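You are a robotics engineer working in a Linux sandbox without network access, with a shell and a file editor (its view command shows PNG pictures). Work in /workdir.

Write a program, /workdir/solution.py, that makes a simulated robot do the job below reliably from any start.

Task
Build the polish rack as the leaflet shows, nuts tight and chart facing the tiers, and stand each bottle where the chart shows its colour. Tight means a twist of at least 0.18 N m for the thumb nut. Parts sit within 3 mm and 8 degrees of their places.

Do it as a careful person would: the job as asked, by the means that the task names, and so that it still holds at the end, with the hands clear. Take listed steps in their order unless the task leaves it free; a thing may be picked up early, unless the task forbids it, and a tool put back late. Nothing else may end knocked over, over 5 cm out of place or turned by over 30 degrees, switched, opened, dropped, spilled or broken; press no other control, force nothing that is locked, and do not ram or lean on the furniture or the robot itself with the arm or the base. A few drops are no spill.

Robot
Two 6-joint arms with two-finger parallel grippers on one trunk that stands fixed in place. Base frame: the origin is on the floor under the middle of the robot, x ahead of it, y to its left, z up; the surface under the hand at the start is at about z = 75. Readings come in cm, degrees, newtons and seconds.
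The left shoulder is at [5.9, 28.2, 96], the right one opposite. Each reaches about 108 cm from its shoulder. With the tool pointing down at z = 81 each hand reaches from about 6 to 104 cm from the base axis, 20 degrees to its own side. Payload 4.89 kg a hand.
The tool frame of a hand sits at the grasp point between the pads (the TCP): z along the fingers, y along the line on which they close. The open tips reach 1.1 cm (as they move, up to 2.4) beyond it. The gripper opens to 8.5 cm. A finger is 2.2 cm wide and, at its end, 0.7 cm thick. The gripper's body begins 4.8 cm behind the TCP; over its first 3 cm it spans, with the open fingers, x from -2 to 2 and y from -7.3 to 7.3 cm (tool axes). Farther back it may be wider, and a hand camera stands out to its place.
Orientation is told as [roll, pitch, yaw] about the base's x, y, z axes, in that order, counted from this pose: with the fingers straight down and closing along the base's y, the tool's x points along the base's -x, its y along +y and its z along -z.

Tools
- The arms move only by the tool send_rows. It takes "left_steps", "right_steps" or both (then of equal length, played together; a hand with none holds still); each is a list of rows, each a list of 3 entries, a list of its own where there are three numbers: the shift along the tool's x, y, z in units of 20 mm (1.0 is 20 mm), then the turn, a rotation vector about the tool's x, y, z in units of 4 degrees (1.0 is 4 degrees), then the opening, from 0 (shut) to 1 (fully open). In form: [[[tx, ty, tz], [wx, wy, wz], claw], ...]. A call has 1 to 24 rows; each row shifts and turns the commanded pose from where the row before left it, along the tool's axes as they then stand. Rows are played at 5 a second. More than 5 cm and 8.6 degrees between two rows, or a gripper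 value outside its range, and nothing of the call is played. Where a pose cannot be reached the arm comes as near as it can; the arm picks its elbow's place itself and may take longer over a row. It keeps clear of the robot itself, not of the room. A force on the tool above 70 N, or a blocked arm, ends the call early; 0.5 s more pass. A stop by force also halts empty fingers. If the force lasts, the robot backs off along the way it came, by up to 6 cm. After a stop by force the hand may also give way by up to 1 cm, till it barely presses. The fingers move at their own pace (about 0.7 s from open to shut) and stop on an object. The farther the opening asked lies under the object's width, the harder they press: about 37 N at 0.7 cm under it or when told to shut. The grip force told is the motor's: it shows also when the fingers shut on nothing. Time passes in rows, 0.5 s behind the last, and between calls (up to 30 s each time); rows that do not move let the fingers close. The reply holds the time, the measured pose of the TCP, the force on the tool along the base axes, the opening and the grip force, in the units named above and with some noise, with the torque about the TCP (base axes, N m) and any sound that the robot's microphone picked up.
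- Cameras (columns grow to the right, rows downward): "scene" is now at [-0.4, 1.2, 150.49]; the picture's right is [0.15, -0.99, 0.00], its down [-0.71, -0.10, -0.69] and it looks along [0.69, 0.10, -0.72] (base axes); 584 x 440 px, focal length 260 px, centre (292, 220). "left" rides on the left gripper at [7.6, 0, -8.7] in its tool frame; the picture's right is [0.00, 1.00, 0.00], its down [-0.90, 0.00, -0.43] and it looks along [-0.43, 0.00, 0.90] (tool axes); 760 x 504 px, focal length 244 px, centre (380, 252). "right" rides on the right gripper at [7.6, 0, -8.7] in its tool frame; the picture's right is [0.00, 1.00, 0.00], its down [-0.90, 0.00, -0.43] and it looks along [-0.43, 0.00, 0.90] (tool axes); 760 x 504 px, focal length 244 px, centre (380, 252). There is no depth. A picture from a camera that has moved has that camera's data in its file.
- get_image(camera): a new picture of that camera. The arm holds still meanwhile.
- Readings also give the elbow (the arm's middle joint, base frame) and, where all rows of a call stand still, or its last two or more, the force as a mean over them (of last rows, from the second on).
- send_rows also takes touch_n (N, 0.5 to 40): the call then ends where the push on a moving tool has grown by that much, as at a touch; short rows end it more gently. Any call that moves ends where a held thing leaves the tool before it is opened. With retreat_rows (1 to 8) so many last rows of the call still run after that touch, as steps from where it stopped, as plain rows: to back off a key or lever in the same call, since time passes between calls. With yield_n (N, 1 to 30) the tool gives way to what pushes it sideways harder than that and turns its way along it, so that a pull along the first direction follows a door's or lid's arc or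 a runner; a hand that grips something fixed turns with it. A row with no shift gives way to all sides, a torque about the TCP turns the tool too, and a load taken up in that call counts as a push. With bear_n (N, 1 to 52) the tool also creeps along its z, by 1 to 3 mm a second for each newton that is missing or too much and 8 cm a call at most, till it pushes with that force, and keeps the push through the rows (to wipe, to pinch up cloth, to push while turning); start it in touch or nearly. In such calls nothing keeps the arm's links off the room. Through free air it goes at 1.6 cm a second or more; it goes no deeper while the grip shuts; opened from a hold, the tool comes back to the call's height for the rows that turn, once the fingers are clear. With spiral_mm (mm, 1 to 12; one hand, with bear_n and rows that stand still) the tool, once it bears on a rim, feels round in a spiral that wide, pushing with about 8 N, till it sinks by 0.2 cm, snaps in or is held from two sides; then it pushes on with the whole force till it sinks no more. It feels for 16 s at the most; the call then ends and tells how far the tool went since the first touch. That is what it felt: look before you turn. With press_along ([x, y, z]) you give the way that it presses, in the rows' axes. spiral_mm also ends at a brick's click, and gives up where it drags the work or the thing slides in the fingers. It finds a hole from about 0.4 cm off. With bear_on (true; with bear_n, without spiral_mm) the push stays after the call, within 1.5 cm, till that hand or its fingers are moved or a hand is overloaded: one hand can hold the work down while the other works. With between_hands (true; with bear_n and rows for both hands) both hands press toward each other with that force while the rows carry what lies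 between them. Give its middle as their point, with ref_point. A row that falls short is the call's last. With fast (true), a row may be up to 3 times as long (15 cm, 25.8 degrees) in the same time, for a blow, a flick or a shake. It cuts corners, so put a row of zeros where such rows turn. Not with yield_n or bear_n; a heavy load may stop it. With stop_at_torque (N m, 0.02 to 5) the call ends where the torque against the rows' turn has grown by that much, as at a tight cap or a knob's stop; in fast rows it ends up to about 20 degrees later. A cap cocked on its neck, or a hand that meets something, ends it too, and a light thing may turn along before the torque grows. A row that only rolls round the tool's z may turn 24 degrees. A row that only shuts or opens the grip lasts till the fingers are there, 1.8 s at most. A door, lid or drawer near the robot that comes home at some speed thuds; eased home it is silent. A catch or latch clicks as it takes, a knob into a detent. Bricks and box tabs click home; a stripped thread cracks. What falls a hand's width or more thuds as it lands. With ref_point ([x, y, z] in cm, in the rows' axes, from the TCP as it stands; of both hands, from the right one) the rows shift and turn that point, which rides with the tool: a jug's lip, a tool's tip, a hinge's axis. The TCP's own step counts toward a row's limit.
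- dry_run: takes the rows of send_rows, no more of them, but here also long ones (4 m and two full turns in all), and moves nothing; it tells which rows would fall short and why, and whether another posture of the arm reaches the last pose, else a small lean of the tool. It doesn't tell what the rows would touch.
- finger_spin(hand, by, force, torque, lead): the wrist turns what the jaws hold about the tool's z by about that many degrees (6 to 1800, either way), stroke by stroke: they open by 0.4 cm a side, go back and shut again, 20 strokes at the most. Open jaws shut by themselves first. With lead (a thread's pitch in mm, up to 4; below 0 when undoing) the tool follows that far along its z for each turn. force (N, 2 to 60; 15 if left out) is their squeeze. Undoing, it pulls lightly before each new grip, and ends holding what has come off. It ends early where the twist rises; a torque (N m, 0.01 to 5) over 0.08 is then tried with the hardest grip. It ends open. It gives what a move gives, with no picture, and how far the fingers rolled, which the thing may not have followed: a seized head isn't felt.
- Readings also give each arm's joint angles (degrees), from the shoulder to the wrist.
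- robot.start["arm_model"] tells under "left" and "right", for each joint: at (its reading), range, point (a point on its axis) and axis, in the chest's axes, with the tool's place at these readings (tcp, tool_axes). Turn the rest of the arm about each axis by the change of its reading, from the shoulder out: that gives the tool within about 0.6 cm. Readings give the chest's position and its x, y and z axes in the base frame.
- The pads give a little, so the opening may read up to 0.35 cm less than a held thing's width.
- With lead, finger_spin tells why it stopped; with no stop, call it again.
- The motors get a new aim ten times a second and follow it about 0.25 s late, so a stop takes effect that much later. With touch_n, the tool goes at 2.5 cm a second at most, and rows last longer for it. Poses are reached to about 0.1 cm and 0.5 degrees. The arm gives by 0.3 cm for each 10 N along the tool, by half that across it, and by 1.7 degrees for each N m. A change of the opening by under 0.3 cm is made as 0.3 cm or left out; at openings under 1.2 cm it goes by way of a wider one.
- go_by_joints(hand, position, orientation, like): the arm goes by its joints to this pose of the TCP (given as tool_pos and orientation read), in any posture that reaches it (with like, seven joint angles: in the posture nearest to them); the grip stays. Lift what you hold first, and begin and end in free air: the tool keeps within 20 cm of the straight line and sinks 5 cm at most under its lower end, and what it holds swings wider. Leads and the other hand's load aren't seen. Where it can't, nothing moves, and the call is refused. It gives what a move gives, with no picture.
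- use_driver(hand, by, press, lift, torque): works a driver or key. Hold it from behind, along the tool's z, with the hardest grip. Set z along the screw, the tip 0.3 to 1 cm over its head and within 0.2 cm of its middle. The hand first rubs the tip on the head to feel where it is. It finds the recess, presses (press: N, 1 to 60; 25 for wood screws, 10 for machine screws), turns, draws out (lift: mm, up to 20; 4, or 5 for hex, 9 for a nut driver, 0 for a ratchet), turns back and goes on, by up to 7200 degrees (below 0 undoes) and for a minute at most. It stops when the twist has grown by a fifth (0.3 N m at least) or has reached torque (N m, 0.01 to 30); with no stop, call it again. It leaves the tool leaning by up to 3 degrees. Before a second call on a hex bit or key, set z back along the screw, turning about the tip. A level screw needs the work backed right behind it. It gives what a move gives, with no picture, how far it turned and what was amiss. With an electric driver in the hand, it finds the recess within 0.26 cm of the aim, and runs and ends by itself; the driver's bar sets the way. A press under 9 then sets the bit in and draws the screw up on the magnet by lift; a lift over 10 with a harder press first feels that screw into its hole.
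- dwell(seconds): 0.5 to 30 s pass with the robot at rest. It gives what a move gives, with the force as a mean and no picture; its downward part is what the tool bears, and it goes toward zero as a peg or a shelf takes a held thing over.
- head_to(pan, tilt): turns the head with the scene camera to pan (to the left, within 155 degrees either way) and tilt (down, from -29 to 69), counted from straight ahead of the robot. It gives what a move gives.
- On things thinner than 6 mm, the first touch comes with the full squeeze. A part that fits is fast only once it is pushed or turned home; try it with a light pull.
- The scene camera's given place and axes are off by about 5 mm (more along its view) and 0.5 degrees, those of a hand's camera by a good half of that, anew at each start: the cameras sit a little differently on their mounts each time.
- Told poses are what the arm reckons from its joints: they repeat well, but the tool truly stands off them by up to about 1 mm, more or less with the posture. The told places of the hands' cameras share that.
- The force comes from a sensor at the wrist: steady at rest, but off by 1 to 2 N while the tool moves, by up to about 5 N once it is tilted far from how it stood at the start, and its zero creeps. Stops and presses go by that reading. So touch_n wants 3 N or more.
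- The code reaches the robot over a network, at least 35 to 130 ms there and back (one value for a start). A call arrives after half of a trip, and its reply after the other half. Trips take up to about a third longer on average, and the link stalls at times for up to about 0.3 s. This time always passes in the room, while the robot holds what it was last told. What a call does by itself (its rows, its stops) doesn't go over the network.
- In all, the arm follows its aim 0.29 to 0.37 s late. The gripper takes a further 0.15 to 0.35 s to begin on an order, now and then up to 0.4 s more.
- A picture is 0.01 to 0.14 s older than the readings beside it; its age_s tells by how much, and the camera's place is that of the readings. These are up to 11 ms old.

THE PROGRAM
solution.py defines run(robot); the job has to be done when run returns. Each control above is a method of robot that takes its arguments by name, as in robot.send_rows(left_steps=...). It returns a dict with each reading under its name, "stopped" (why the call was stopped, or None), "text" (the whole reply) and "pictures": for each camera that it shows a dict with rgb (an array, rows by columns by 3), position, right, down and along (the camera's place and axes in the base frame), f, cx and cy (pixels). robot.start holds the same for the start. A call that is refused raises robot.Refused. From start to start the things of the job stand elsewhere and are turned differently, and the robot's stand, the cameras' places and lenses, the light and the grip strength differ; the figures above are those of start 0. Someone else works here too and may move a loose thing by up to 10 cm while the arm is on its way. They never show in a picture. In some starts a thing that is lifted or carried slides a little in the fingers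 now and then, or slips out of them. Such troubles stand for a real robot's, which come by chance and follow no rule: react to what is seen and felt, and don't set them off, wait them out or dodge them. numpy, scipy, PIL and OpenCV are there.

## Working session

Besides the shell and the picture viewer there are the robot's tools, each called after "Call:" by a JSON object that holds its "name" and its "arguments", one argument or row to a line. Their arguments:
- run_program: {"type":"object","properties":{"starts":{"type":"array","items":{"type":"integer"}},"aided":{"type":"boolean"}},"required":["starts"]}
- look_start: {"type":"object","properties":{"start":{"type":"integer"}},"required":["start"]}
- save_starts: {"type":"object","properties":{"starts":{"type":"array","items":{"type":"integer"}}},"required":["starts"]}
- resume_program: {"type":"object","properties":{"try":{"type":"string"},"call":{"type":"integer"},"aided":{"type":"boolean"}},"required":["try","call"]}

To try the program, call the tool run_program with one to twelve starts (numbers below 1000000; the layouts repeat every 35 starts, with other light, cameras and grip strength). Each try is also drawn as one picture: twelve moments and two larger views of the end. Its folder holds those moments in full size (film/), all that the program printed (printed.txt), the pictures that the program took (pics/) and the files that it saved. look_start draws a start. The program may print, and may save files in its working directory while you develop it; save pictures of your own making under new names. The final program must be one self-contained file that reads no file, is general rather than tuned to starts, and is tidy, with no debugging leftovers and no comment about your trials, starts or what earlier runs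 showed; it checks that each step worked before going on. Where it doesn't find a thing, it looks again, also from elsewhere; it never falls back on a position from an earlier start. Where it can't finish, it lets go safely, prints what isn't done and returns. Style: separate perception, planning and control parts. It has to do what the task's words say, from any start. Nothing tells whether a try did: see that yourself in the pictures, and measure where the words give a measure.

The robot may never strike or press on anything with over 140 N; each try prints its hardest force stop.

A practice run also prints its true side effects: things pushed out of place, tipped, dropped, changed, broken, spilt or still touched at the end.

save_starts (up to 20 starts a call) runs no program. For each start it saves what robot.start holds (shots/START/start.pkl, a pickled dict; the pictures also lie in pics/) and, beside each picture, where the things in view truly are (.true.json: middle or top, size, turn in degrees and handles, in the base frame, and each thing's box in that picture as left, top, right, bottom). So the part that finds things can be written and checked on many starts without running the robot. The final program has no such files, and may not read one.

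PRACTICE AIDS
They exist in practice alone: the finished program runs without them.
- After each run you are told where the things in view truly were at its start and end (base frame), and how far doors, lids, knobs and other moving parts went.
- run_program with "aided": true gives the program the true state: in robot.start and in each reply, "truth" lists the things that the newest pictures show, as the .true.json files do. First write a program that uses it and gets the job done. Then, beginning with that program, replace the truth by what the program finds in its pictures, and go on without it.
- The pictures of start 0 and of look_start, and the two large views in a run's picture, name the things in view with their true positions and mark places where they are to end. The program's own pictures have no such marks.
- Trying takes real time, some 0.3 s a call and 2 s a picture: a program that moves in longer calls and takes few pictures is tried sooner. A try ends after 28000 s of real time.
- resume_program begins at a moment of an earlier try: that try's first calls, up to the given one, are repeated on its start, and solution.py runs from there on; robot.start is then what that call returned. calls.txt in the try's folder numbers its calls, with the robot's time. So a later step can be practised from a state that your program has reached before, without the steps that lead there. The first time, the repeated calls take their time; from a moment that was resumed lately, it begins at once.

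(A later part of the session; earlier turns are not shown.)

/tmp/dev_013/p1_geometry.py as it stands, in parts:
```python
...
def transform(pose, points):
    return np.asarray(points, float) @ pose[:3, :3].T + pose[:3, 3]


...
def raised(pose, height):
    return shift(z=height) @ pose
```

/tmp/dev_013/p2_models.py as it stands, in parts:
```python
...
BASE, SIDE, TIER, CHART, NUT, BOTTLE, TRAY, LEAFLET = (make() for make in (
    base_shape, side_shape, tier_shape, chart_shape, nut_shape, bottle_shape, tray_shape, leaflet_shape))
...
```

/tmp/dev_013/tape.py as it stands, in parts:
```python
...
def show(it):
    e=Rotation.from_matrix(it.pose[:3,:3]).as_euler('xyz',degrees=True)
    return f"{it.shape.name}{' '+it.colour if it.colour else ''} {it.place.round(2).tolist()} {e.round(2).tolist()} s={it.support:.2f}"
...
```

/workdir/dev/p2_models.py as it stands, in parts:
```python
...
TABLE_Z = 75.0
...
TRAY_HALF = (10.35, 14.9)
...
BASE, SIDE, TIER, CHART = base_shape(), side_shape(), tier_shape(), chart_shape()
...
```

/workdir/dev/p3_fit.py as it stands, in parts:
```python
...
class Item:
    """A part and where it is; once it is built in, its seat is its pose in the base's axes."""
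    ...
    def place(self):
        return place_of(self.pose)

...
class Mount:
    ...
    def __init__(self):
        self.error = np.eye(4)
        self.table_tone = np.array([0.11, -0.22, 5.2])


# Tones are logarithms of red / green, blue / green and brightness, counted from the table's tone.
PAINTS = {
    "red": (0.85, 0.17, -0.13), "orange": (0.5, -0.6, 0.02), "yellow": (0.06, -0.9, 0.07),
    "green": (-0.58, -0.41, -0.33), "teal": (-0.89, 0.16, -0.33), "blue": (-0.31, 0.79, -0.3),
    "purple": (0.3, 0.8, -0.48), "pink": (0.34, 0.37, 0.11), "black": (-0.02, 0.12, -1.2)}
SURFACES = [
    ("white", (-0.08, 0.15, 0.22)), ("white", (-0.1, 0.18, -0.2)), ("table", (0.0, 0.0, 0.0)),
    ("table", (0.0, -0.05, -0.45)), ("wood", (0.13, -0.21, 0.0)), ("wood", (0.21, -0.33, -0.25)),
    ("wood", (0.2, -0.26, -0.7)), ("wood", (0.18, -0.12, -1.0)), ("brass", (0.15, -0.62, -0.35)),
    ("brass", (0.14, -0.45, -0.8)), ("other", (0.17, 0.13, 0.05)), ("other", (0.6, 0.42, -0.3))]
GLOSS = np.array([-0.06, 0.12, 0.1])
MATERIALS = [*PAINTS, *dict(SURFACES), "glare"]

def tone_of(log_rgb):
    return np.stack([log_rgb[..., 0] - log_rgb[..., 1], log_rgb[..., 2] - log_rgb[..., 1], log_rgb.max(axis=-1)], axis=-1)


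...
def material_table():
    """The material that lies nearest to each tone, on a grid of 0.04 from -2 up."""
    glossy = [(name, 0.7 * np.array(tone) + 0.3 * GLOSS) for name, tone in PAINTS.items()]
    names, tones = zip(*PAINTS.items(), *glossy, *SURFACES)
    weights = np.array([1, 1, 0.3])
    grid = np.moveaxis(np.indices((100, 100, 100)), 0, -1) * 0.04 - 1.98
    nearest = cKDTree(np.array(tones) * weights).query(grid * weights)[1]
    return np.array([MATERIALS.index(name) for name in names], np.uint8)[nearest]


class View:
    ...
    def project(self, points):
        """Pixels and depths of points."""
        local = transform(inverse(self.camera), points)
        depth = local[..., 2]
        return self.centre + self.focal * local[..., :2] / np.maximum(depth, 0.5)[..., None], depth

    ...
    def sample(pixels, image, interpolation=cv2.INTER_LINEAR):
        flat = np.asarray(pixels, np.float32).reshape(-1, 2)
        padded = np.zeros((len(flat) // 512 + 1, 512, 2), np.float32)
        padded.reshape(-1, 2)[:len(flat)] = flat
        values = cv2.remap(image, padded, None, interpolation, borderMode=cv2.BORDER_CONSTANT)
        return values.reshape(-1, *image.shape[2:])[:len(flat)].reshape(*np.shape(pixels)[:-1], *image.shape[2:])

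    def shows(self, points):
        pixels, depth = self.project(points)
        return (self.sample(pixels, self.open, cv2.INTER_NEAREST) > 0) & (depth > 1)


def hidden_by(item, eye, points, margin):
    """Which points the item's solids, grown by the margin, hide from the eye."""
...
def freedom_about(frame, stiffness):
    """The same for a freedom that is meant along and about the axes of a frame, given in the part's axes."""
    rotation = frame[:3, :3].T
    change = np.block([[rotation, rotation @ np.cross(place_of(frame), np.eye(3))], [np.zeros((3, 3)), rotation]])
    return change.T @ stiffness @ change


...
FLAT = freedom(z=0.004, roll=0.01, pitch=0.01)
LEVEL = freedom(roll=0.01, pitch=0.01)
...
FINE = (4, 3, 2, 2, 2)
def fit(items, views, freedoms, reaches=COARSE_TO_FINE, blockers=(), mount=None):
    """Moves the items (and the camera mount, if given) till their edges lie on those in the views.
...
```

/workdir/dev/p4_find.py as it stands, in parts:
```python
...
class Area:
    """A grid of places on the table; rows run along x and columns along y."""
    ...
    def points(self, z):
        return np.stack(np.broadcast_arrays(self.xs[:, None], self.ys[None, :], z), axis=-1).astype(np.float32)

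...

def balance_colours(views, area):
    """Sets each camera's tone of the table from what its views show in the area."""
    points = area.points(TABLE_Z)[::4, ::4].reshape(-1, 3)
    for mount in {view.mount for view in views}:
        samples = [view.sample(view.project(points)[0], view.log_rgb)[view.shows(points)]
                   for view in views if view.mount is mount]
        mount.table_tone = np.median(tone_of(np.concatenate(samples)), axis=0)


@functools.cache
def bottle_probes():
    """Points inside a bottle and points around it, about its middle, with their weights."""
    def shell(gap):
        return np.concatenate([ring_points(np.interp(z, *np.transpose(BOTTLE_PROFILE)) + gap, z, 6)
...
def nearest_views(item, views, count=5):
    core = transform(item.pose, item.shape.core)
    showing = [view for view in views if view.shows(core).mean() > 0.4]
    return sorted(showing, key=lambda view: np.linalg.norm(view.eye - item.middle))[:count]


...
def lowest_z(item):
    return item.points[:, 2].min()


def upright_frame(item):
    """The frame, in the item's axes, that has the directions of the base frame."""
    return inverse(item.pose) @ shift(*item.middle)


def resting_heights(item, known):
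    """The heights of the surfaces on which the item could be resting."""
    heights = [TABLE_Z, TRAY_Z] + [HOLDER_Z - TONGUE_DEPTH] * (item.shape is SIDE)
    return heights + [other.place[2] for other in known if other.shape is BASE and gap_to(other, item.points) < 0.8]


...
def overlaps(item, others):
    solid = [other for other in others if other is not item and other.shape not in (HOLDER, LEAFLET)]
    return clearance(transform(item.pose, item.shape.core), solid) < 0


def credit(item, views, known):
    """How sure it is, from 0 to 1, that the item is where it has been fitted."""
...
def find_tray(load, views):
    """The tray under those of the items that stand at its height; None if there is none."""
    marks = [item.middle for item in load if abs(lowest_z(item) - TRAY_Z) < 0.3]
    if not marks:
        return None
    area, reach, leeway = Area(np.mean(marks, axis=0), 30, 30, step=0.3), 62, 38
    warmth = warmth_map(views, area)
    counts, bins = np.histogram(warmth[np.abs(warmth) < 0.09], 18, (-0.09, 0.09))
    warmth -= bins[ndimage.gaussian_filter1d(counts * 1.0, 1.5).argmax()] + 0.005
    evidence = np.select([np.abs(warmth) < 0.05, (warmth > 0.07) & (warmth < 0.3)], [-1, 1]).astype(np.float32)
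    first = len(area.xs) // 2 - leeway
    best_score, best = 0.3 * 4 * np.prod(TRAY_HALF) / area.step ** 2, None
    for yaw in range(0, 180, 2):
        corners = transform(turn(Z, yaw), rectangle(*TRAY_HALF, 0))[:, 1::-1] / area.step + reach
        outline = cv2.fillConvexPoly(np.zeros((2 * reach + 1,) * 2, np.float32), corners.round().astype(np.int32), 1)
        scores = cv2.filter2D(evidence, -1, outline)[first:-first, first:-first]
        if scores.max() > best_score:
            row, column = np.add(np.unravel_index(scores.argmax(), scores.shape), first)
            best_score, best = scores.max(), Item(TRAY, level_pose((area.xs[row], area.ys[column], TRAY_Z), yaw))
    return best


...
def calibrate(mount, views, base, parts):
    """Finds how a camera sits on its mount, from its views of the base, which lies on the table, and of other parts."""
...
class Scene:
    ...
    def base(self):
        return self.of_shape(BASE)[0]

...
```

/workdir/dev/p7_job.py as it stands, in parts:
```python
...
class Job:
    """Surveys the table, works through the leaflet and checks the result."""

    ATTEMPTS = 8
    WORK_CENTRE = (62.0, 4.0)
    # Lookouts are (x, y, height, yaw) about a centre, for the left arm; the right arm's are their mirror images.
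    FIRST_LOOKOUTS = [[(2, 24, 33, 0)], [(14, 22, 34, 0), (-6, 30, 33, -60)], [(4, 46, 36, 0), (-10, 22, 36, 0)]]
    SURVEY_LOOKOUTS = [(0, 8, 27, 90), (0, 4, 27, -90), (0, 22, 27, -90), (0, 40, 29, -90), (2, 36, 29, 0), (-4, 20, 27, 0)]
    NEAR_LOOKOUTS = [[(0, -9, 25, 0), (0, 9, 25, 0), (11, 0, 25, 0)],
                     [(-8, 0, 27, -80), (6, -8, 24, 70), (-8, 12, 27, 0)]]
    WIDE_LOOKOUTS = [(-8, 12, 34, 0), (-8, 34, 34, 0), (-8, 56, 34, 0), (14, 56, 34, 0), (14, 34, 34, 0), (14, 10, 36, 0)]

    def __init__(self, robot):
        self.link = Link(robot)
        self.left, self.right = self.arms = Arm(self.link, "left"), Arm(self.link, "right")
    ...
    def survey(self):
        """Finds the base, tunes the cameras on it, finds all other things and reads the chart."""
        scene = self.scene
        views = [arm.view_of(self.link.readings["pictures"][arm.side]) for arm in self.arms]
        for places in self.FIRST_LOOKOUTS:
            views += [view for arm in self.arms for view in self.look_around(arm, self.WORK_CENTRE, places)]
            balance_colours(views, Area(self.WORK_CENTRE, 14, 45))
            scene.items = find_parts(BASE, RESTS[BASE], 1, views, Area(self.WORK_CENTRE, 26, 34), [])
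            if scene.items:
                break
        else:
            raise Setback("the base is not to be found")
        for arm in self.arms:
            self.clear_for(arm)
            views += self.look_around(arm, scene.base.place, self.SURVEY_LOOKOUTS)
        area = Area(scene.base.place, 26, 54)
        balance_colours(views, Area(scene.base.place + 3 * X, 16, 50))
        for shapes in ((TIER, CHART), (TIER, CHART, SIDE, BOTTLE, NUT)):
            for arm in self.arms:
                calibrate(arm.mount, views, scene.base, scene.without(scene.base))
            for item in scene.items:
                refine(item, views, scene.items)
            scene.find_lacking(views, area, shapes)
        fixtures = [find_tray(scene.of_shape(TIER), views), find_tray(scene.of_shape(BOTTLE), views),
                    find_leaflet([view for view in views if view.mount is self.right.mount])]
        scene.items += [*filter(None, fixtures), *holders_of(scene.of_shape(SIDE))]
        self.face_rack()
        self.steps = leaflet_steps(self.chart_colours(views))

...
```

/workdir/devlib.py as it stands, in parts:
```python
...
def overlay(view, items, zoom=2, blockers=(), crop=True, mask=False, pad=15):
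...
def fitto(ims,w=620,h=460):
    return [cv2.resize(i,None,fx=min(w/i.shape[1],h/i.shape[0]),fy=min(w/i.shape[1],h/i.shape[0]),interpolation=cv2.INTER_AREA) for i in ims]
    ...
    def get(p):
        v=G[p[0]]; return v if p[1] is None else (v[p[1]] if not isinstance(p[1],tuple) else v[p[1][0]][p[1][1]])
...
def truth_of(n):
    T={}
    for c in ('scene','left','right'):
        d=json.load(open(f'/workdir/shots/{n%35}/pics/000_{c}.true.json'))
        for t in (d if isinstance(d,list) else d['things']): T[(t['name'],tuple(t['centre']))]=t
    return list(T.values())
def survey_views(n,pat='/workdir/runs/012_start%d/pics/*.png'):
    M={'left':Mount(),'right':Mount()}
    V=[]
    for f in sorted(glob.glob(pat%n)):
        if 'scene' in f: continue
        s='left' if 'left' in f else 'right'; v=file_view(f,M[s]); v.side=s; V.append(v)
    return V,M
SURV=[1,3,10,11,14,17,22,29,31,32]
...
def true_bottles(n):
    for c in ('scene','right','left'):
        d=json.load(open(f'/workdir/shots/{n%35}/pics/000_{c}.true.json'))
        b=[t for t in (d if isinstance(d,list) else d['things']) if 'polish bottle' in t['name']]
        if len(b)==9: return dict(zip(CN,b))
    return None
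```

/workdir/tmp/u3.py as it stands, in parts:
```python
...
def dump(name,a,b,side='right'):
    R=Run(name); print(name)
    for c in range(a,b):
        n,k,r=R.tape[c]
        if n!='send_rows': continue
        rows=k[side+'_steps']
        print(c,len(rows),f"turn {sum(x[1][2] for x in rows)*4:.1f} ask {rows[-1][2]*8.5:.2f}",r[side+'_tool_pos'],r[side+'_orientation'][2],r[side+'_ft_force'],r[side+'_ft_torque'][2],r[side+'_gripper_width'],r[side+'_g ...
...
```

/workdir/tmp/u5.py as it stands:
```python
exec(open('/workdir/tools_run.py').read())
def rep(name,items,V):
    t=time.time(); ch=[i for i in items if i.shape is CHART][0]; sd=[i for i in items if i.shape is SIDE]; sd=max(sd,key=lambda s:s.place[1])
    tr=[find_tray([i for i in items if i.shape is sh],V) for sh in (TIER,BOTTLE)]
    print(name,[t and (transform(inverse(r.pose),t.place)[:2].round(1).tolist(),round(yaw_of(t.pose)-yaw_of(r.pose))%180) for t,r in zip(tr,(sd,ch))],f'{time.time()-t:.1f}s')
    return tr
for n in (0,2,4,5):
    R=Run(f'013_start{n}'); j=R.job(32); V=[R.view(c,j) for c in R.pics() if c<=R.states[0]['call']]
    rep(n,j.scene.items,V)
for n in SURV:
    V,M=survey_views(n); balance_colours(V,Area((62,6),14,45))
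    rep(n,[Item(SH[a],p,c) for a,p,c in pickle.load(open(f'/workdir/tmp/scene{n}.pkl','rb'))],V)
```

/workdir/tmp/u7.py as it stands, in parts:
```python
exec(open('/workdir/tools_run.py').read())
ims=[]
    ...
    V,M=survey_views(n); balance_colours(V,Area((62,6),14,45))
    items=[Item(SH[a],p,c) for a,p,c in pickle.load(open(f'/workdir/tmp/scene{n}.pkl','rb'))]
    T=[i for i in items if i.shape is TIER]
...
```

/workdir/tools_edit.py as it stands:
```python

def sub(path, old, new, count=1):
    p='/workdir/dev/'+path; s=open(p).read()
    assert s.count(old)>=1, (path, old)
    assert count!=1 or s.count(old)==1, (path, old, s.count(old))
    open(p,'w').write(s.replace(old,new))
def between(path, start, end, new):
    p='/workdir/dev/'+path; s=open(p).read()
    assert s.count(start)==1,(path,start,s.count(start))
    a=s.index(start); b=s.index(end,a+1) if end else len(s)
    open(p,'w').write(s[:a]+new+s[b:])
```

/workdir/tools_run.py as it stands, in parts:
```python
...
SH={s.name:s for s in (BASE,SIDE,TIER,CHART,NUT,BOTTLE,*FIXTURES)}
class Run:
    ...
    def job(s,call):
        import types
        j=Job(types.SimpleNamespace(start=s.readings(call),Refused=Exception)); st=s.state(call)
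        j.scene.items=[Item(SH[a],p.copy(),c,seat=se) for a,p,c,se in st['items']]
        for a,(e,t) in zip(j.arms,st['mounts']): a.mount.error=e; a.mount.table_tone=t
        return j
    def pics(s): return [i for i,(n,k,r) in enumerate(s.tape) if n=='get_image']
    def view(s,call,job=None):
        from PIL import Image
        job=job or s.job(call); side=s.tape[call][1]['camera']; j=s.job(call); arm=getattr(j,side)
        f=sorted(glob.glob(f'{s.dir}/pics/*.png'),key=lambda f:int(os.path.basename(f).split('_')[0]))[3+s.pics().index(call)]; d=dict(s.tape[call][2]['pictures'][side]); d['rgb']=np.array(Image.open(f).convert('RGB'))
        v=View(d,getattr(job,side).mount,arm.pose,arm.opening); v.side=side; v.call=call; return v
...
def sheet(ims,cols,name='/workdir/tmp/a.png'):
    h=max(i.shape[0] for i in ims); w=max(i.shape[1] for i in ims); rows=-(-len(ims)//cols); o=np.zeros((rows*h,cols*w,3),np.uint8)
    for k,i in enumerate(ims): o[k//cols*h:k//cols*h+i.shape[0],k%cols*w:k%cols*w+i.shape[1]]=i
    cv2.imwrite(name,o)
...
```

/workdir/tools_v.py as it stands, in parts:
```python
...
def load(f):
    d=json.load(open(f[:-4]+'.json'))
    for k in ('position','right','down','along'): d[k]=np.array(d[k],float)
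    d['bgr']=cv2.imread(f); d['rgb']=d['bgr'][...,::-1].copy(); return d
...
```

View /workdir/tmp/a.png

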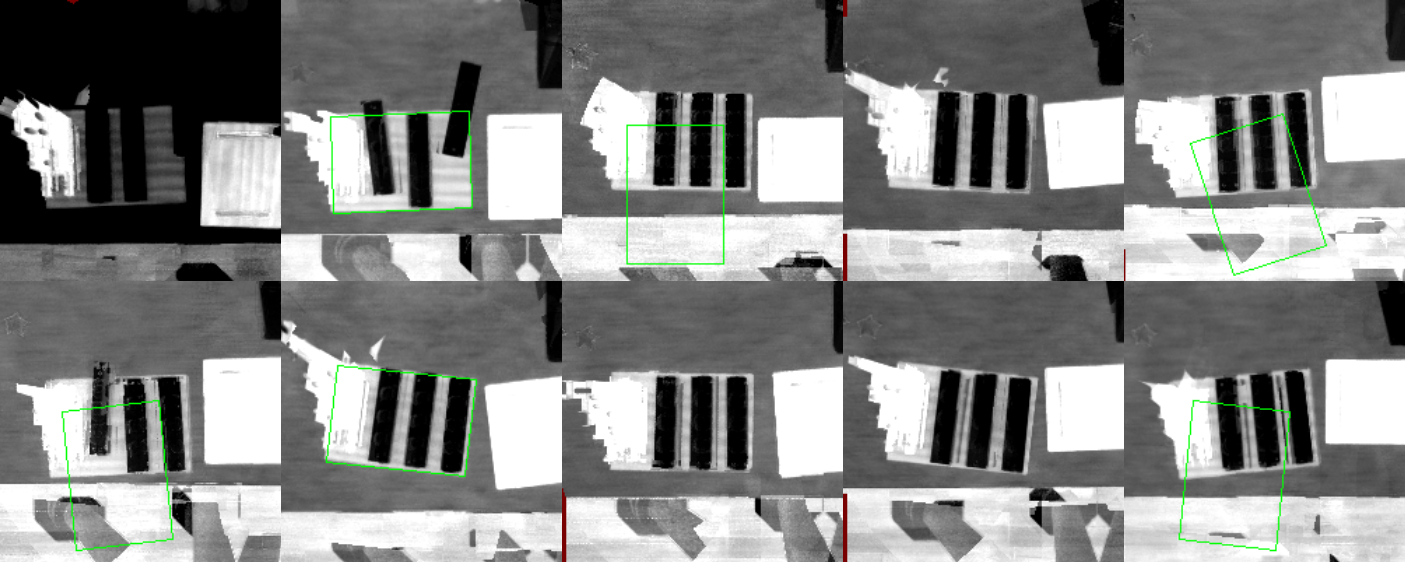

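```bash
cd /workdir; cat > tmp/u8.py <<'E'
exec(open('/workdir/tools_run.py').read())
def modal(tones):
    m=np.median(tones,axis=0)
    for w in (0.12,0.08,0.05,0.04,0.03,0.03,0.03,0.03):
        k=np.exp(-0.5*(((tones-m)/w*(1,1,0.3))**2).sum(axis=1)); m=k@tones/k.sum()
    return m
def rep(n,V,base):
    o=[]
    for side in ('left','right'):
        W=[v for v in V if v.side==side]
        def T(area):
            P=area.points(TABLE_Z)[::4,::4].reshape(-1,3)
            return tone_of(np.concatenate([v.sample(v.project(P)[0],v.log_rgb)[v.shows(P)] for v in W]))
        a=np.median(T(Area(base+3*X,16,50)),axis=0); c=np.median(T(Area((62,6),14,45)),axis=0); t=T(Area((78,4),22,55)); b=modal(t)
        o.append(f'{b.round(2)} prog{(a-b).round(2)} t6{(c-b).round(2)}')
    print(n,*o)
for n in (0,2,4,5):
    R=Run(f'013_start{n}'); j=R.job(32); V=[R.view(c,j) for c in R.pics() if c<=R.states[0]['call']]; rep(n,V,j.scene.base.place)
for n in SURV:
    V,M=survey_views(n); items=[Item(SH[a],p,c) for a,p,c in pickle.load(open(f'/workdir/tmp/scene{n}.pkl','rb'))]; rep(n,V,items[0].place)
E
python3 tmp/u8.py
```

```text
0 [ 0.03 -0.15  5.25] prog[ 0.01 -0.01 -0.09] t6[ 0.02 -0.03 -0.11] [ 0.12 -0.22  5.45] prog[ 0.02 -0.02 -0.09] t6[ 0.05 -0.03 -0.1 ]
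2 [ 0.06 -0.19  5.41] prog[ 0.01 -0.01 -0.14] t6[ 0.06 -0.06 -0.2 ] [ 0.11 -0.19  5.4 ] prog[ 0.01 -0.02 -0.12] t6[ 0.05 -0.07 -0.14]
4 [ 0.03 -0.12  5.43] prog[ 0.01 -0.02 -0.11] t6[ 0.05 -0.05 -0.15] [ 0.08 -0.14  5.32] prog[ 0.01 -0.02 -0.1 ] t6[ 0.05 -0.06 -0.13]
5 [ 0.08 -0.2   5.37] prog[ 0.01 -0.02 -0.12] t6[ 0.05 -0.06 -0.15] [ 0.08 -0.2   5.4 ] prog[ 0.03 -0.03 -0.13] t6[ 0.05 -0.06 -0.14]
1 [ 0.07 -0.17  5.33] prog[ 0.02 -0.03 -0.13] t6[ 0.06 -0.07 -0.15] [ 0.1  -0.16  5.27] prog[ 0.02 -0.03 -0.1 ] t6[ 0.05 -0.06 -0.11]
3 [ 0.05 -0.15  5.26] prog[ 0.02 -0.02 -0.17] t6[ 0.01 -0.02 -0.15] [ 0.1  -0.16  5.35] prog[ 0.02 -0.03 -0.17] t6[ 0.03 -0.03 -0.17]
10 [ 0.11 -0.27  5.32] prog[ 0.02 -0.02 -0.15] t6[ 0.05 -0.04 -0.17] [ 0.09 -0.25  5.33] prog[ 0.03 -0.03 -0.14] t6[ 0.04 -0.05 -0.15]
11 [ 0.05 -0.2   5.33] prog[ 0.01 -0.02 -0.14] t6[ 0.05 -0.06 -0.15] [ 0.07 -0.19  5.2 ] prog[ 0.02 -0.03 -0.11] t6[ 0.05 -0.07 -0.13]
14 [ 0.1  -0.2   5.34] prog[ 0.01 -0.01 -0.14] t6[ 0.04 -0.03 -0.17] [ 0.1  -0.2   5.38] prog[ 0.01 -0.01 -0.13] t6[ 0.02 -0.03 -0.15]
17 [ 0.11 -0.22  5.47] prog[ 0.01 -0.02 -0.15] t6[ 0.03 -0.03 -0.14] [ 0.1  -0.21  5.32] prog[ 0.02 -0.02 -0.14] t6[ 0.05 -0.04 -0.15]
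22 [ 0.14 -0.25  5.27] prog[ 0.01 -0.02 -0.14] t6[ 0.04 -0.04 -0.17] [ 0.17 -0.26  5.43] prog[ 0.01 -0.02 -0.11] t6[ 0.04 -0.05 -0.13]
29 [ 0.07 -0.15  5.28] prog[ 0.02 -0.02 -0.19] t6[ 0.   -0.   -0.12] [ 0.05 -0.13  5.26] prog[ 0.01 -0.02 -0.16] t6[ 0.   -0.   -0.11]
31 [ 0.05 -0.14  5.31] prog[ 0.01 -0.02 -0.15] t6[ 0.05 -0.05 -0.16] [ 0.05 -0.12  5.36] prog[ 0.01 -0.02 -0.14] t6[ 0.04 -0.04 -0.15]
32 [ 0.07 -0.2   5.38] prog[ 0.01 -0.01 -0.13] t6[ 0.05 -0.04 -0.16] [ 0.07 -0.18  5.35] prog[ 0.01 -0.02 -0.11] t6[ 0.05 -0.07 -0.15]
```

```bash
cd /workdir; cat > /tmp/ed2.py <<'E'
exec(open('/workdir/tools_edit.py').read())
sub('p4_find.py','''    counts, bins = np.histogram(warmth[np.abs(warmth) < 0.09], 18, (-0.09, 0.09))
    warmth -= bins[ndimage.gaussian_filter1d(counts * 1.0, 1.5).argmax()] + 0.005
''','')
between('p4_find.py','def balance_colours(','@functools.cache\ndef bottle_probes','''def balance_colours(views, area):
    """Sets each camera's tone of the table to the commonest tone that its views show in the area."""
    points = area.points(TABLE_Z)[::4, ::4].reshape(-1, 3)
    for mount in {view.mount for view in views}:
        tones = tone_of(np.concatenate([view.sample(view.project(points)[0], view.log_rgb)[view.shows(points)]
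                                        for view in views if view.mount is mount]))
        mount.table_tone = np.median(tones, axis=0)
        for width in (0.12, 0.08, 0.05, 0.04, 0.03, 0.03, 0.03):
            weights = np.exp(-0.5 * (((tones - mount.table_tone) * TONE_WEIGHTS / width) ** 2).sum(axis=1))
            mount.table_tone = np.average(tones, axis=0, weights=weights)


''')
sub('p3_fit.py','''GLOSS = np''','''TONE_WEIGHTS = np.array([1, 1, 0.3])
GLOSS = np''')
sub('p3_fit.py','''    weights = np.array([1, 1, 0.3])
''','')
sub('p3_fit.py','np.array(tones) * weights).query(grid * weights)','np.array(tones) * TONE_WEIGHTS).query(grid * TONE_WEIGHTS)')
E
python3 /tmp/ed2.py
cat > tmp/u9.py <<'E'
exec(open('/workdir/tools_run.py').read())
from scipy.cluster.vq import kmeans2
D={}
def rep(n,V,items):
    balance_colours(V,Area((78,4),22,55))
    for it in items:
        if it.shape in (LEAFLET,HOLDER): continue
        core=it.shape.core if it.shape is not TRAY else np.array(list(itertools.product(np.arange(-9,10,2),np.arange(-13,14,2),[0])))
        P=transform(it.pose,core)
        for v in V:
            if np.linalg.norm(v.eye-it.middle)>50: continue
            ok=v.shows(P)
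            for o in items:
                if o is not it and o.shape is not TRAY: ok&=~hidden_by(o,v.eye,P,0.3)
            if ok.any():
                t=tone_of(v.sample(v.project(P[ok])[0],cv2.GaussianBlur(v.log_rgb,None,0.7)))-v.mount.table_tone
                D.setdefault(it.colour or it.shape.name,[]).append(t)
for n in (0,2,4,5):
    R=Run(f'013_start{n}'); j=R.job(32); V=[R.view(c,j) for c in R.pics() if c<=R.states[0]['call']]; rep(n,V,j.scene.items)
for n in SURV:
    V,M=survey_views(n); items=[Item(SH[a],p,c) for a,p,c in pickle.load(open(f'/workdir/tmp/scene{n}.pkl','rb'))]
    for m in M.values(): calibrate(m,V,items[0],[i for i in items if i.shape in (TIER,CHART)])
    rep(n,V,[i for i in items if i.shape is not TRAY or i.place[1]<0])
D={k:np.concatenate(v) for k,v in D.items()}; pickle.dump(D,open('/workdir/tmp/tones.pkl','wb'))
for k,t in D.items():
    c,l=kmeans2(t*TONE_WEIGHTS,3,seed=1,minit='++'); print(k,len(t),np.median(t,axis=0).round(2),PAINTS.get(k,''),[((c[i]/TONE_WEIGHTS).round(2).tolist(),round((l==i).mean(),2)) for i in range(3)])
E
python3 tmp/u9.py
```

```text
base 1306 [ 0.17 -0.25 -0.13]  [([0.17, -0.23, -0.14], np.float64(0.35)), ([0.14, -0.18, -0.08], np.float64(0.22)), ([0.18, -0.28, -0.15], np.float64(0.44))]
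tier 2897 [-0.06  0.12  0.09]  [([-0.06, 0.12, 0.13], np.float64(0.62)), ([-0.05, 0.1, -0.27], np.float64(0.06)), ([-0.05, 0.12, 0.02], np.float64(0.33))]
chart 851 [-0.05  0.11  0.06]  [([-0.04, 0.1, -0.12], np.float64(0.1)), ([-0.06, 0.12, 0.12], np.float64(0.34)), ([-0.05, 0.11, 0.04], np.float64(0.56))]
side 1131 [ 0.21 -0.31 -0.45]  [([0.24, -0.38, -0.8], np.float64(0.19)), ([0.16, -0.2, -0.24], np.float64(0.29)), ([0.22, -0.31, -0.47], np.float64(0.52))]
red 595 [ 0.91  0.11 -0.28] (0.85, 0.17, -0.13) [([1.03, 0.15, -0.24], np.float64(0.34)), ([0.88, 0.07, -0.33], np.float64(0.51)), ([0.6, 0.15, -0.13], np.float64(0.16))]
orange 743 [ 0.51 -0.56 -0.04] (0.5, -0.6, 0.02) [([0.54, -0.65, -0.1], np.float64(0.58)), ([0.45, -0.41, -0.01], np.float64(0.36)), ([0.08, 0.04, -0.01], np.float64(0.06))]
yellow 699 [ 0.1  -0.86 -0.04] (0.06, -0.9, 0.07) [([0.05, -0.29, -0.05], np.float64(0.1)), ([0.12, -0.98, -0.11], np.float64(0.51)), ([0.09, -0.73, 0.0], np.float64(0.39))]
green 606 [-0.53 -0.47 -0.51] (-0.58, -0.41, -0.33) [([-0.58, -0.42, -0.32], np.float64(0.41)), ([-0.5, -0.5, -0.65], np.float64(0.52)), ([-0.31, -0.18, -0.35], np.float64(0.07))]
teal 712 [-0.8   0.11 -0.43] (-0.89, 0.16, -0.33) [([-0.74, 0.1, -0.5], np.float64(0.47)), ([-0.38, 0.07, -0.45], np.float64(0.14)), ([-0.95, 0.12, -0.41], np.float64(0.38))]
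blue 697 [-0.24  0.69 -0.44] (-0.31, 0.79, -0.3) [([-0.1, 0.45, -0.49], np.float64(0.12)), ([-0.21, 0.67, -0.53], np.float64(0.52)), ([-0.34, 0.77, -0.31], np.float64(0.37))]
purple 669 [ 0.34  0.74 -0.54] (0.3, 0.8, -0.48) [([0.13, 0.39, -0.34], np.float64(0.07)), ([0.37, 0.84, -0.47], np.float64(0.48)), ([0.3, 0.66, -0.67], np.float64(0.45))]
pink 581 [ 0.38  0.3  -0.05] (0.34, 0.37, 0.11) [([0.31, 0.3, 0.09], np.float64(0.37)), ([0.18, 0.13, -0.3], np.float64(0.03)), ([0.4, 0.29, -0.12], np.float64(0.6))]
black 820 [ 0.02  0.07 -1.21] (-0.02, 0.12, -1.2) [([-0.05, 0.16, -1.04], np.float64(0.38)), ([0.05, 0.0, -0.72], np.float64(0.1)), ([0.05, 0.02, -1.3], np.float64(0.52))]
nut 1160 [ 0.15 -0.63 -0.14]  [([0.17, -0.64, -0.23], np.float64(0.74)), ([-0.09, 0.0, 0.22], np.float64(0.12)), ([-0.0, -0.43, 0.21], np.float64(0.15))]
tray 7973 [ 0.06 -0.09 -0.12]  [([0.05, -0.08, -0.05], np.float64(0.48)), ([0.07, -0.09, -0.43], np.float64(0.14)), ([0.07, -0.1, -0.18], np.float64(0.38))]
```

```bash
cd /workdir; cat > /tmp/ed3.py <<'E'
exec(open('/workdir/tools_edit.py').read())
between('p3_fit.py','PAINTS = {','TONE_WEIGHTS =','''PAINTS = {
    "red": (0.89, 0.12, -0.27), "orange": (0.54, -0.62, -0.1), "yellow": (0.1, -0.93, -0.07),
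    "green": (-0.54, -0.45, -0.47), "teal": (-0.85, 0.11, -0.45), "blue": (-0.27, 0.74, -0.44),
    "purple": (0.34, 0.75, -0.58), "pink": (0.38, 0.32, -0.03), "black": (0.02, 0.07, -1.3)}
SURFACES = [
    ("white", (-0.05, 0.11, 0.08)), ("white", (-0.05, 0.12, -0.32)), ("table", (0.0, 0.0, 0.0)),
    ("table", (0.05, -0.06, -0.14)), ("table", (0.05, -0.09, -0.58)), ("wood", (0.17, -0.25, -0.14)),
    ("wood", (0.25, -0.37, -0.39)), ("wood", (0.24, -0.31, -0.84)), ("wood", (0.22, -0.17, -1.14)),
    ("brass", (0.18, -0.65, -0.4)), ("brass", (0.18, -0.5, -0.94)), ("other", (0.21, 0.08, -0.09)),
    ("other", (0.64, 0.37, -0.44))]
''')
sub('p3_fit.py','GLOSS = np.array([-0.06, 0.12, 0.1])','GLOSS = np.array([-0.02, 0.08, -0.04])')
sub('p3_fit.py','np.array([0.11, -0.22, 5.2])','np.array([0.08, -0.18, 5.35])')
sub('p4_find.py','''    first = len(area.xs) // 2 - leeway
''','''    for mark in marks:
        evidence[tuple(((mark[:2] - (area.xs[0], area.ys[0])) / area.step).astype(int).clip(0, len(area.xs) - 1))] = 600
    first = len(area.xs) // 2 - leeway
''')
sub('p4_find.py','best_score, best = 0.3 * 4 * np.prod(TRAY_HALF) / area.step ** 2, None','best_score, best = 1500 + 600 * len(marks), None')
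sub('p7_job.py','''            balance_colours(views, Area(self.WORK_CENTRE, 14, 45))
''','''            balance_colours(views, self.TABLE_TOP)
''')
sub('p7_job.py','''        balance_colours(views, Area(scene.base.place + 3 * X, 16, 50))
''','''        balance_colours(views, self.TABLE_TOP)
''')
sub('p7_job.py','''    WORK_CENTRE = (62.0, 4.0)
''','''    WORK_CENTRE = (62.0, 4.0)
    TABLE_TOP = Area((78, 4), 22, 55)
''')
E
python3 /tmp/ed3.py; sed -i 's/balance_colours(V,Area((62,6),14,45))/balance_colours(V,Job.TABLE_TOP)/' tmp/u5.py tmp/t6.py; sed -i 's/rep(n,j.scene.items,V)/balance_colours(V,Job.TABLE_TOP); rep(n,j.scene.items,V)/' tmp/u5.py; python3 tmp/u5.py; (python3 tmp/t6.py 1 3 10 11 14 > tmp/a.txt &) ; python3 tmp/t6.py 17 22 29 31 32; sleep 5; cat tmp/a.txt
```

```text
0 [([0.0, -13.2], 0), ([-12.2, 0.3], 90)] 0.6s
2 [([-0.0, -13.2], 1), ([-12.1, 0.1], 90)] 0.6s
4 [([-0.0, -13.1], 1), ([-12.3, -0.1], 91)] 0.6s
5 [([-0.0, -13.2], 1), ([-12.3, 0.1], 90)] 0.6s
1 [([-0.3, -13.1], 179), ([-12.3, -0.0], 88)] 0.6s
3 [([-0.1, -13.0], 0), ([-11.9, 0.1], 90)] 0.6s
10 [([-11.5, -14.9], 91), ([-12.4, 0.0], 90)] 0.6s
11 [([-0.5, -13.2], 1), ([-11.9, -0.6], 90)] 0.6s
14 [([-11.4, -16.4], 97), ([-12.2, -0.2], 92)] 0.6s
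17 [([-7.9, -13.3], 82), ([-12.4, 0.0], 92)] 0.6s
22 [([-0.3, -13.2], 1), ([-12.3, -0.1], 90)] 0.6s
29 [([-0.2, -13.2], 0), ([-12.2, 0.2], 90)] 0.6s
31 [([0.1, -13.2], 1), ([-11.9, 0.2], 90)] 0.6s
32 [([-10.8, -10.5], 70), ([-12.1, -0.0], 90)] 0.6s
17 [3, 0, 11, 2, 16, 1] 18 [] ['nut 0.54']
    [] True [([-68.5, -12.8], 174), ([-12.3, -0.2], 90)]
22 [2, 1, 10, 2, 16, 1] 18 [] []
    ['side e=0.20 0/0'] True [([-67.8, 6.5], 80), ([-12.1, -0.0], 90)]
29 [2, 1, 11, 2, 16, 1] 18 [] []
    ['blue bottle e=0.89 0/0'] True [([-70.4, -0.5], 90), ([-12.2, -0.2], 90)]
31 [2, 1, 11, 2, 18, 1] 18 [] []
    [] True [([-70.9, -2.3], 84), ([-12.1, -0.0], 90)]
32 [2, 1, 10, 2, 17, 1] 18 [] []
    [] True [([-70.7, -12.6], 166), ([-12.3, 0.0], 90)]
1 [2, 1, 11, 1, 18, 1] 18 [] ['nut 0.55']
    ['side e=0.20 0/0', 'yellow bottle e=0.22 57/55', 'blue bottle e=0.23 93/92', 'purple bottle e=0.20 76/75'] True [([-69.6, 1.5], 92), ([-12.0, 0.2], 90)]
3 [2, 1, 10, 2, 17, 1] 18 [] []
    ['purple bottle e=0.07 94/92'] True [([-69.3, -1.6], 92), ([-12.1, -0.0], 90)]
10 [2, 1, 11, 2, 17, 1] 18 [] []
    ['purple bottle e=0.21 46/46'] True [([-68.8, -12.6], 174), ([-12.0, -0.1], 90)]
11 [2, 1, 11, 2, 18, 0] 18 [] ['orange bottle 0.56', 'blue bottle 0.58']
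    [] True [([-70.3, 1.4], 88), ([-12.3, -0.2], 90)]
14 [2, 1, 11, 1, 17, 1] 18 [] ['yellow bottle 0.58']
    ['chart e=0.21 0/0', 'yellow bottle e=0.21 47/46', 'green bottle e=0.20 0/0'] True [([-64.3, -14.8], 14), ([-12.2, 0.2], 90)]
```

```bash
cd /workdir; cat > /tmp/ed4.py <<'E'
exec(open('/workdir/tools_edit.py').read())
sub('p4_find.py','evidence = np.select([np.abs(warmth) < 0.05, (warmth > 0.07) & (warmth < 0.3)], [-1, 1]).astype(np.float32)',
 'evidence = np.select([np.abs(warmth) < 0.04, (warmth > 0.08) & (warmth < 0.3), np.isfinite(warmth)], [-2, 1, 0.7])\n    evidence = cv2.medianBlur(evidence.astype(np.float32), 5)')
sub('p4_find.py','best_score, best = 1500 + 600 * len(marks), None','best_score, best = 3000 + 600 * len(marks), None')
E
python3 /tmp/ed4.py; python3 tmp/u5.py
cat > tmp/u10.py <<'E'
exec(open('/workdir/tools_run.py').read())
n=29
V,M=survey_views(n); balance_colours(V,Job.TABLE_TOP); items=[Item(SH[a],p,c) for a,p,c in pickle.load(open(f'/workdir/tmp/scene{n}.pkl','rb'))]
for m in M.values(): calibrate(m,V,items[0],[i for i in items if i.shape in (TIER,CHART)])
b=[i for i in items if i.colour=='blue'][0]; print(show(b),true_bottles(n)['blue'],credit(b,V,items))
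sheet(fitto([overlay(v,[b],4,items) for v in nearest_views(b,V)],280,300),5)
E
python3 tmp/u10.py
```

```text
0 [([0.0, -13.2], 0), ([-12.2, 0.0], 90)] 0.7s
2 [([-0.0, -13.2], 1), ([-12.4, 0.1], 90)] 0.7s
4 [([-0.1, -12.8], 1), ([-12.3, -0.1], 91)] 0.7s
5 [([-0.0, -13.2], 1), ([-12.3, 0.1], 90)] 0.7s
1 [([-0.3, -13.1], 179), ([-12.3, -0.0], 90)] 0.6s
3 [([-0.1, -13.0], 0), ([-12.2, 0.1], 90)] 0.6s
10 [([-0.5, -12.9], 1), ([-12.4, 0.3], 92)] 0.6s
11 [([-0.5, -12.6], 1), ([-11.9, -0.6], 90)] 0.6s
14 [([-0.4, -13.2], 1), ([-12.2, -0.2], 92)] 0.6s
17 [([0.5, -13.0], 0), ([-12.1, 0.3], 88)] 0.6s
22 [([-0.3, -13.2], 1), ([-12.0, -0.1], 90)] 0.6s
29 [([-0.2, -13.2], 0), ([-12.1, 0.1], 90)] 0.6s
31 [([0.1, -13.2], 1), ([-11.9, 0.2], 90)] 0.6s
32 [([-0.2, -13.4], 0), ([-12.1, -0.0], 90)] 0.6s
bottle blue [51.59, -17.6, 76.79] [-0.0, 0.0, 0.04] s=0.00 {'name': 'gel polish bottle', 'centre': [51.5, -17.7, 79.5], 'size': [2.8, 2.8, 7.2], 'yaw': -98.0, 'tilt': 0, 'foot_top_z': [75.9, 83.1], 'box': [368, 210, 380, 229]} 0.0
```

View /workdir/tmp/a.png

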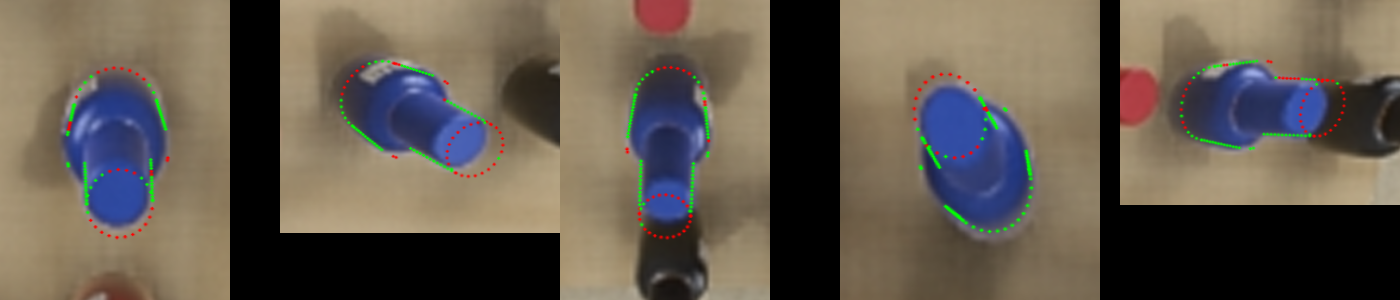

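```bash
cd /workdir; cat > /tmp/ed5.py <<'E'
exec(open('/workdir/tools_edit.py').read())
between('p4_find.py','    rises = [z - lowest_z(level)','def overlaps(','''    rises = [z - lowest_z(level) for z in resting_heights(level, blockers) if abs(z - lowest_z(level)) < 1.3]
    trials = [(Item(item.shape, raised(level.pose, rise)), FLAT, 0.1 - 0.05 * abs(rise)) for rise in rises]
    if all(abs(rise) > 0.5 for rise in rises):
        trials.append((level, LEVEL, 0.04))
    for trial, stiffness, favour in trials:
        fit([trial], views, [freedom_about(upright_frame(trial), stiffness)], FINE, blockers)
    rating, best = max(((trial.support + favour, trial) for trial, _, favour in trials), key=lambda entry: entry[0])
    if rating > free.support:
        item.pose, item.support = best.pose, best.support


''')
E
python3 /tmp/ed5.py; (python3 tmp/t6.py 1 3 10 11 14 > tmp/a.txt &) ; python3 tmp/t6.py 17 22 29 31 32; sleep 8; cat tmp/a.txt
```

```text
17 [3, 1, 11, 2, 19, 1] 18 [] ['nut 0.54']
    [] True [([-69.1, -5.0], 92), ([-12.3, 0.1], 90)]
22 [2, 1, 11, 2, 20, 1] 18 [] []
    ['side e=0.20 0/0'] True [([-68.1, 6.5], 80), ([-12.1, -0.0], 90)]
29 [3, 0, 12, 2, 19, 0] 18 [] []
    ['tier e=0.21 0/0'] True [([-70.4, -0.8], 90), ([-12.1, -0.0], 90)]
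31 [3, 0, 11, 2, 19, 1] 18 [] []
    [] True [([-70.9, -2.3], 84), ([-12.1, -0.0], 90)]
32 [2, 1, 10, 2, 17, 0] 18 [] []
    [] True [([-69.2, -1.8], 96), ([-12.3, 0.0], 90)]
1 [3, 0, 12, 2, 19, 1] 18 [] ['nut 0.55']
    ['side e=0.20 0/0', 'yellow bottle e=0.22 57/55', 'blue bottle e=0.23 93/92', 'purple bottle e=0.20 76/75'] True [([-69.6, 1.5], 92), ([-12.0, -0.1], 90)]
3 [2, 1, 11, 3, 20, 1] 18 [] []
    ['purple bottle e=0.07 94/92'] True [([-69.6, -1.6], 92), ([-12.1, -0.0], 90)]
10 [3, 0, 11, 2, 20, 0] 18 [] []
    ['purple bottle e=0.21 46/46'] True [([-69.1, -1.2], 88), ([-12.3, -0.1], 90)]
11 [2, 1, 12, 2, 19, 0] 18 [] ['orange bottle 0.56', 'blue bottle 0.58']
    [] True [([-70.3, 1.4], 88), ([-12.3, 0.1], 90)]
14 [2, 1, 10, 2, 17, 1] 18 [] ['yellow bottle 0.58']
    ['chart e=0.21 0/0', 'yellow bottle e=0.21 47/46', 'green bottle e=0.20 0/0'] True [([-68.8, -3.7], 94), ([-12.2, 0.2], 90)]
```

```bash
cd /workdir
python3 - <<'E'
exec(open('/workdir/tools_run.py').read())
for t in truth_of(32): print({k:v for k,v in t.items() if k!='box'})
for a,p,c in pickle.load(open('/workdir/tmp/scene32.pkl','rb')): print(show(Item(SH[a],p,c)), p[:3,2].round(2))
E
```

```text
{'name': 'slotted rack base', 'centre': [69.5, 0.0, 75.8], 'size': [22.0, 17.6, 1.6], 'yaw': -90.0, 'tilt': 0, 'foot_top_z': [75.0, 76.6]}
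{'name': 'stepped side', 'centre': [63.5, 41.6, 84.4], 'size': [1.2, 16.4, 16.3], 'yaw': -84.0, 'tilt': 0, 'foot_top_z': [76.3, 92.6]}
{'name': 'stepped side', 'centre': [63.9, 37.2, 84.4], 'size': [1.2, 16.4, 16.3], 'yaw': -84.0, 'tilt': 0, 'foot_top_z': [76.3, 92.6]}
{'name': 'bottle tier', 'centre': [64.5, 31.3, 76.9], 'size': [19.0, 4.2, 2.0], 'yaw': 5.0, 'tilt': 0, 'foot_top_z': [75.9, 77.9]}
{'name': 'bottle tier', 'centre': [65.3, 24.0, 76.9], 'size': [19.0, 4.2, 2.0], 'yaw': 6.0, 'tilt': 0, 'foot_top_z': [75.9, 77.9]}
{'name': 'bottle tier', 'centre': [66.0, 16.8, 76.9], 'size': [19.0, 4.2, 2.0], 'yaw': 7.0, 'tilt': 0, 'foot_top_z': [75.9, 77.9]}
{'name': 'gel polish bottle', 'centre': [68.6, -29.3, 79.5], 'size': [2.8, 2.8, 7.2], 'yaw': 23.0, 'tilt': 0, 'foot_top_z': [75.9, 83.1]}
{'name': 'gel polish bottle', 'centre': [59.9, -16.5, 79.5], 'size': [2.8, 2.8, 7.2], 'yaw': -98.0, 'tilt': 0, 'foot_top_z': [75.9, 83.1]}
{'name': 'gel polish bottle', 'centre': [75.2, -23.9, 79.5], 'size': [2.8, 2.8, 7.2], 'yaw': -61.0, 'tilt': 0, 'foot_top_z': [75.9, 83.1]}
{'name': 'gel polish bottle', 'centre': [57.0, -32.1, 79.5], 'size': [2.8, 2.8, 7.2], 'yaw': 142.0, 'tilt': 0, 'foot_top_z': [75.9, 83.1]}
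{'name': 'gel polish bottle', 'centre': [80.3, -15.7, 77.9], 'size': [2.8, 2.8, 7.2], 'yaw': -72.0, 'tilt': 60, 'foot_top_z': [74.4, 81.4]}
{'name': 'gel polish bottle', 'centre': [66.5, -22.7, 79.5], 'size': [2.8, 2.8, 7.2], 'yaw': -98.0, 'tilt': 0, 'foot_top_z': [75.9, 83.1]}
{'name': 'gel polish bottle', 'centre': [56.4, -21.7, 79.5], 'size': [2.8, 2.8, 7.2], 'yaw': 85.0, 'tilt': 0, 'foot_top_z': [75.9, 83.1]}
{'name': 'gel polish bottle', 'centre': [75.5, -35.2, 79.5], 'size': [2.8, 2.8, 7.2], 'yaw': -9.0, 'tilt': 0, 'foot_top_z': [75.9, 83.1]}
{'name': 'gel polish bottle', 'centre': [49.3, -27.3, 76.3], 'size': [2.8, 2.8, 7.2], 'yaw': -90.0, 'tilt': 92, 'foot_top_z': [74.3, 78.2]}
{'name': 'colour chart', 'centre': [66.5, -40.7, 81.1], 'size': [19.0, 2.6, 10.5], 'yaw': 180.0, 'tilt': 0, 'foot_top_z': [75.9, 86.4]}
base [69.58, -0.01, 76.6] [0.0, 0.0, -0.02] s=0.00 [ 0. -0.  1.]
tier [66.09, 16.77, 75.9] [-0.0, -0.0, 96.82] s=0.00 [-0. -0.  1.]
tier [65.35, 24.03, 75.9] [-0.0, -0.0, 95.79] s=0.00 [-0. -0.  1.]
tier [64.63, 31.32, 75.9] [-0.0, 0.0, 94.79] s=0.00 [-0. -0.  1.]
chart [66.55, -40.71, 75.9] [-0.0, -0.0, -90.02] s=0.00 [0. 0. 1.]
side [63.58, 41.63, 77.5] [-0.0, -0.0, 5.93] s=0.00 [-0.  0.  1.]
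side [64.0, 37.17, 77.5] [-0.0, 0.0, 5.98] s=0.00 [0. 0. 1.]
bottle red [68.64, -29.29, 75.9] [-0.0, 0.0, 0.0] s=0.00 [0. 0. 1.]
bottle orange [59.94, -16.49, 75.9] [-0.0, 0.0, 0.07] s=0.00 [0. 0. 1.]
bottle yellow [75.22, -23.91, 75.9] [-0.0, 0.0, 0.09] s=0.00 [0. 0. 1.]
bottle green [57.05, -32.07, 75.9] [0.0, -0.0, -0.03] s=0.00 [-0. -0.  1.]
bottle teal [77.23, -15.66, 76.13] [9.93, 60.35, 10.29] s=0.00 [ 0.87 -0.02  0.49]
bottle blue [66.55, -22.7, 75.9] [-0.0, 0.0, 0.2] s=0.00 [0. 0. 1.]
bottle purple [56.44, -21.69, 75.9] [0.0, 0.0, 0.0] s=0.00 [ 0. -0.  1.]
bottle pink [75.52, -35.21, 75.9] [-0.0, 0.0, 0.09] s=0.00 [0. 0. 1.]
bottle black [52.93, -27.22, 76.42] [-103.6, -78.59, 104.3] s=0.00 [-1.   -0.02 -0.05]
nut [75.06, -30.21, 75.9] [0.0, -0.0, -0.0] s=0.00 [-0. -0.  1.]
nut [70.55, -34.81, 75.9] [0.0, -0.0, 0.01] s=0.00 [-0. -0.  1.]
tray [64.76, 28.54, 75.9] [0.0, 0.0, 6.0] s=0.00 [0. 0. 1.]
tray [66.55, -28.41, 75.9] [0.0, 0.0, 0.0] s=0.00 [0. 0. 1.]
leaflet [81.45, -27.36, 75.0] [0.0, 30.08, 0.17] s=0.00 [0.5  0.   0.87]
```

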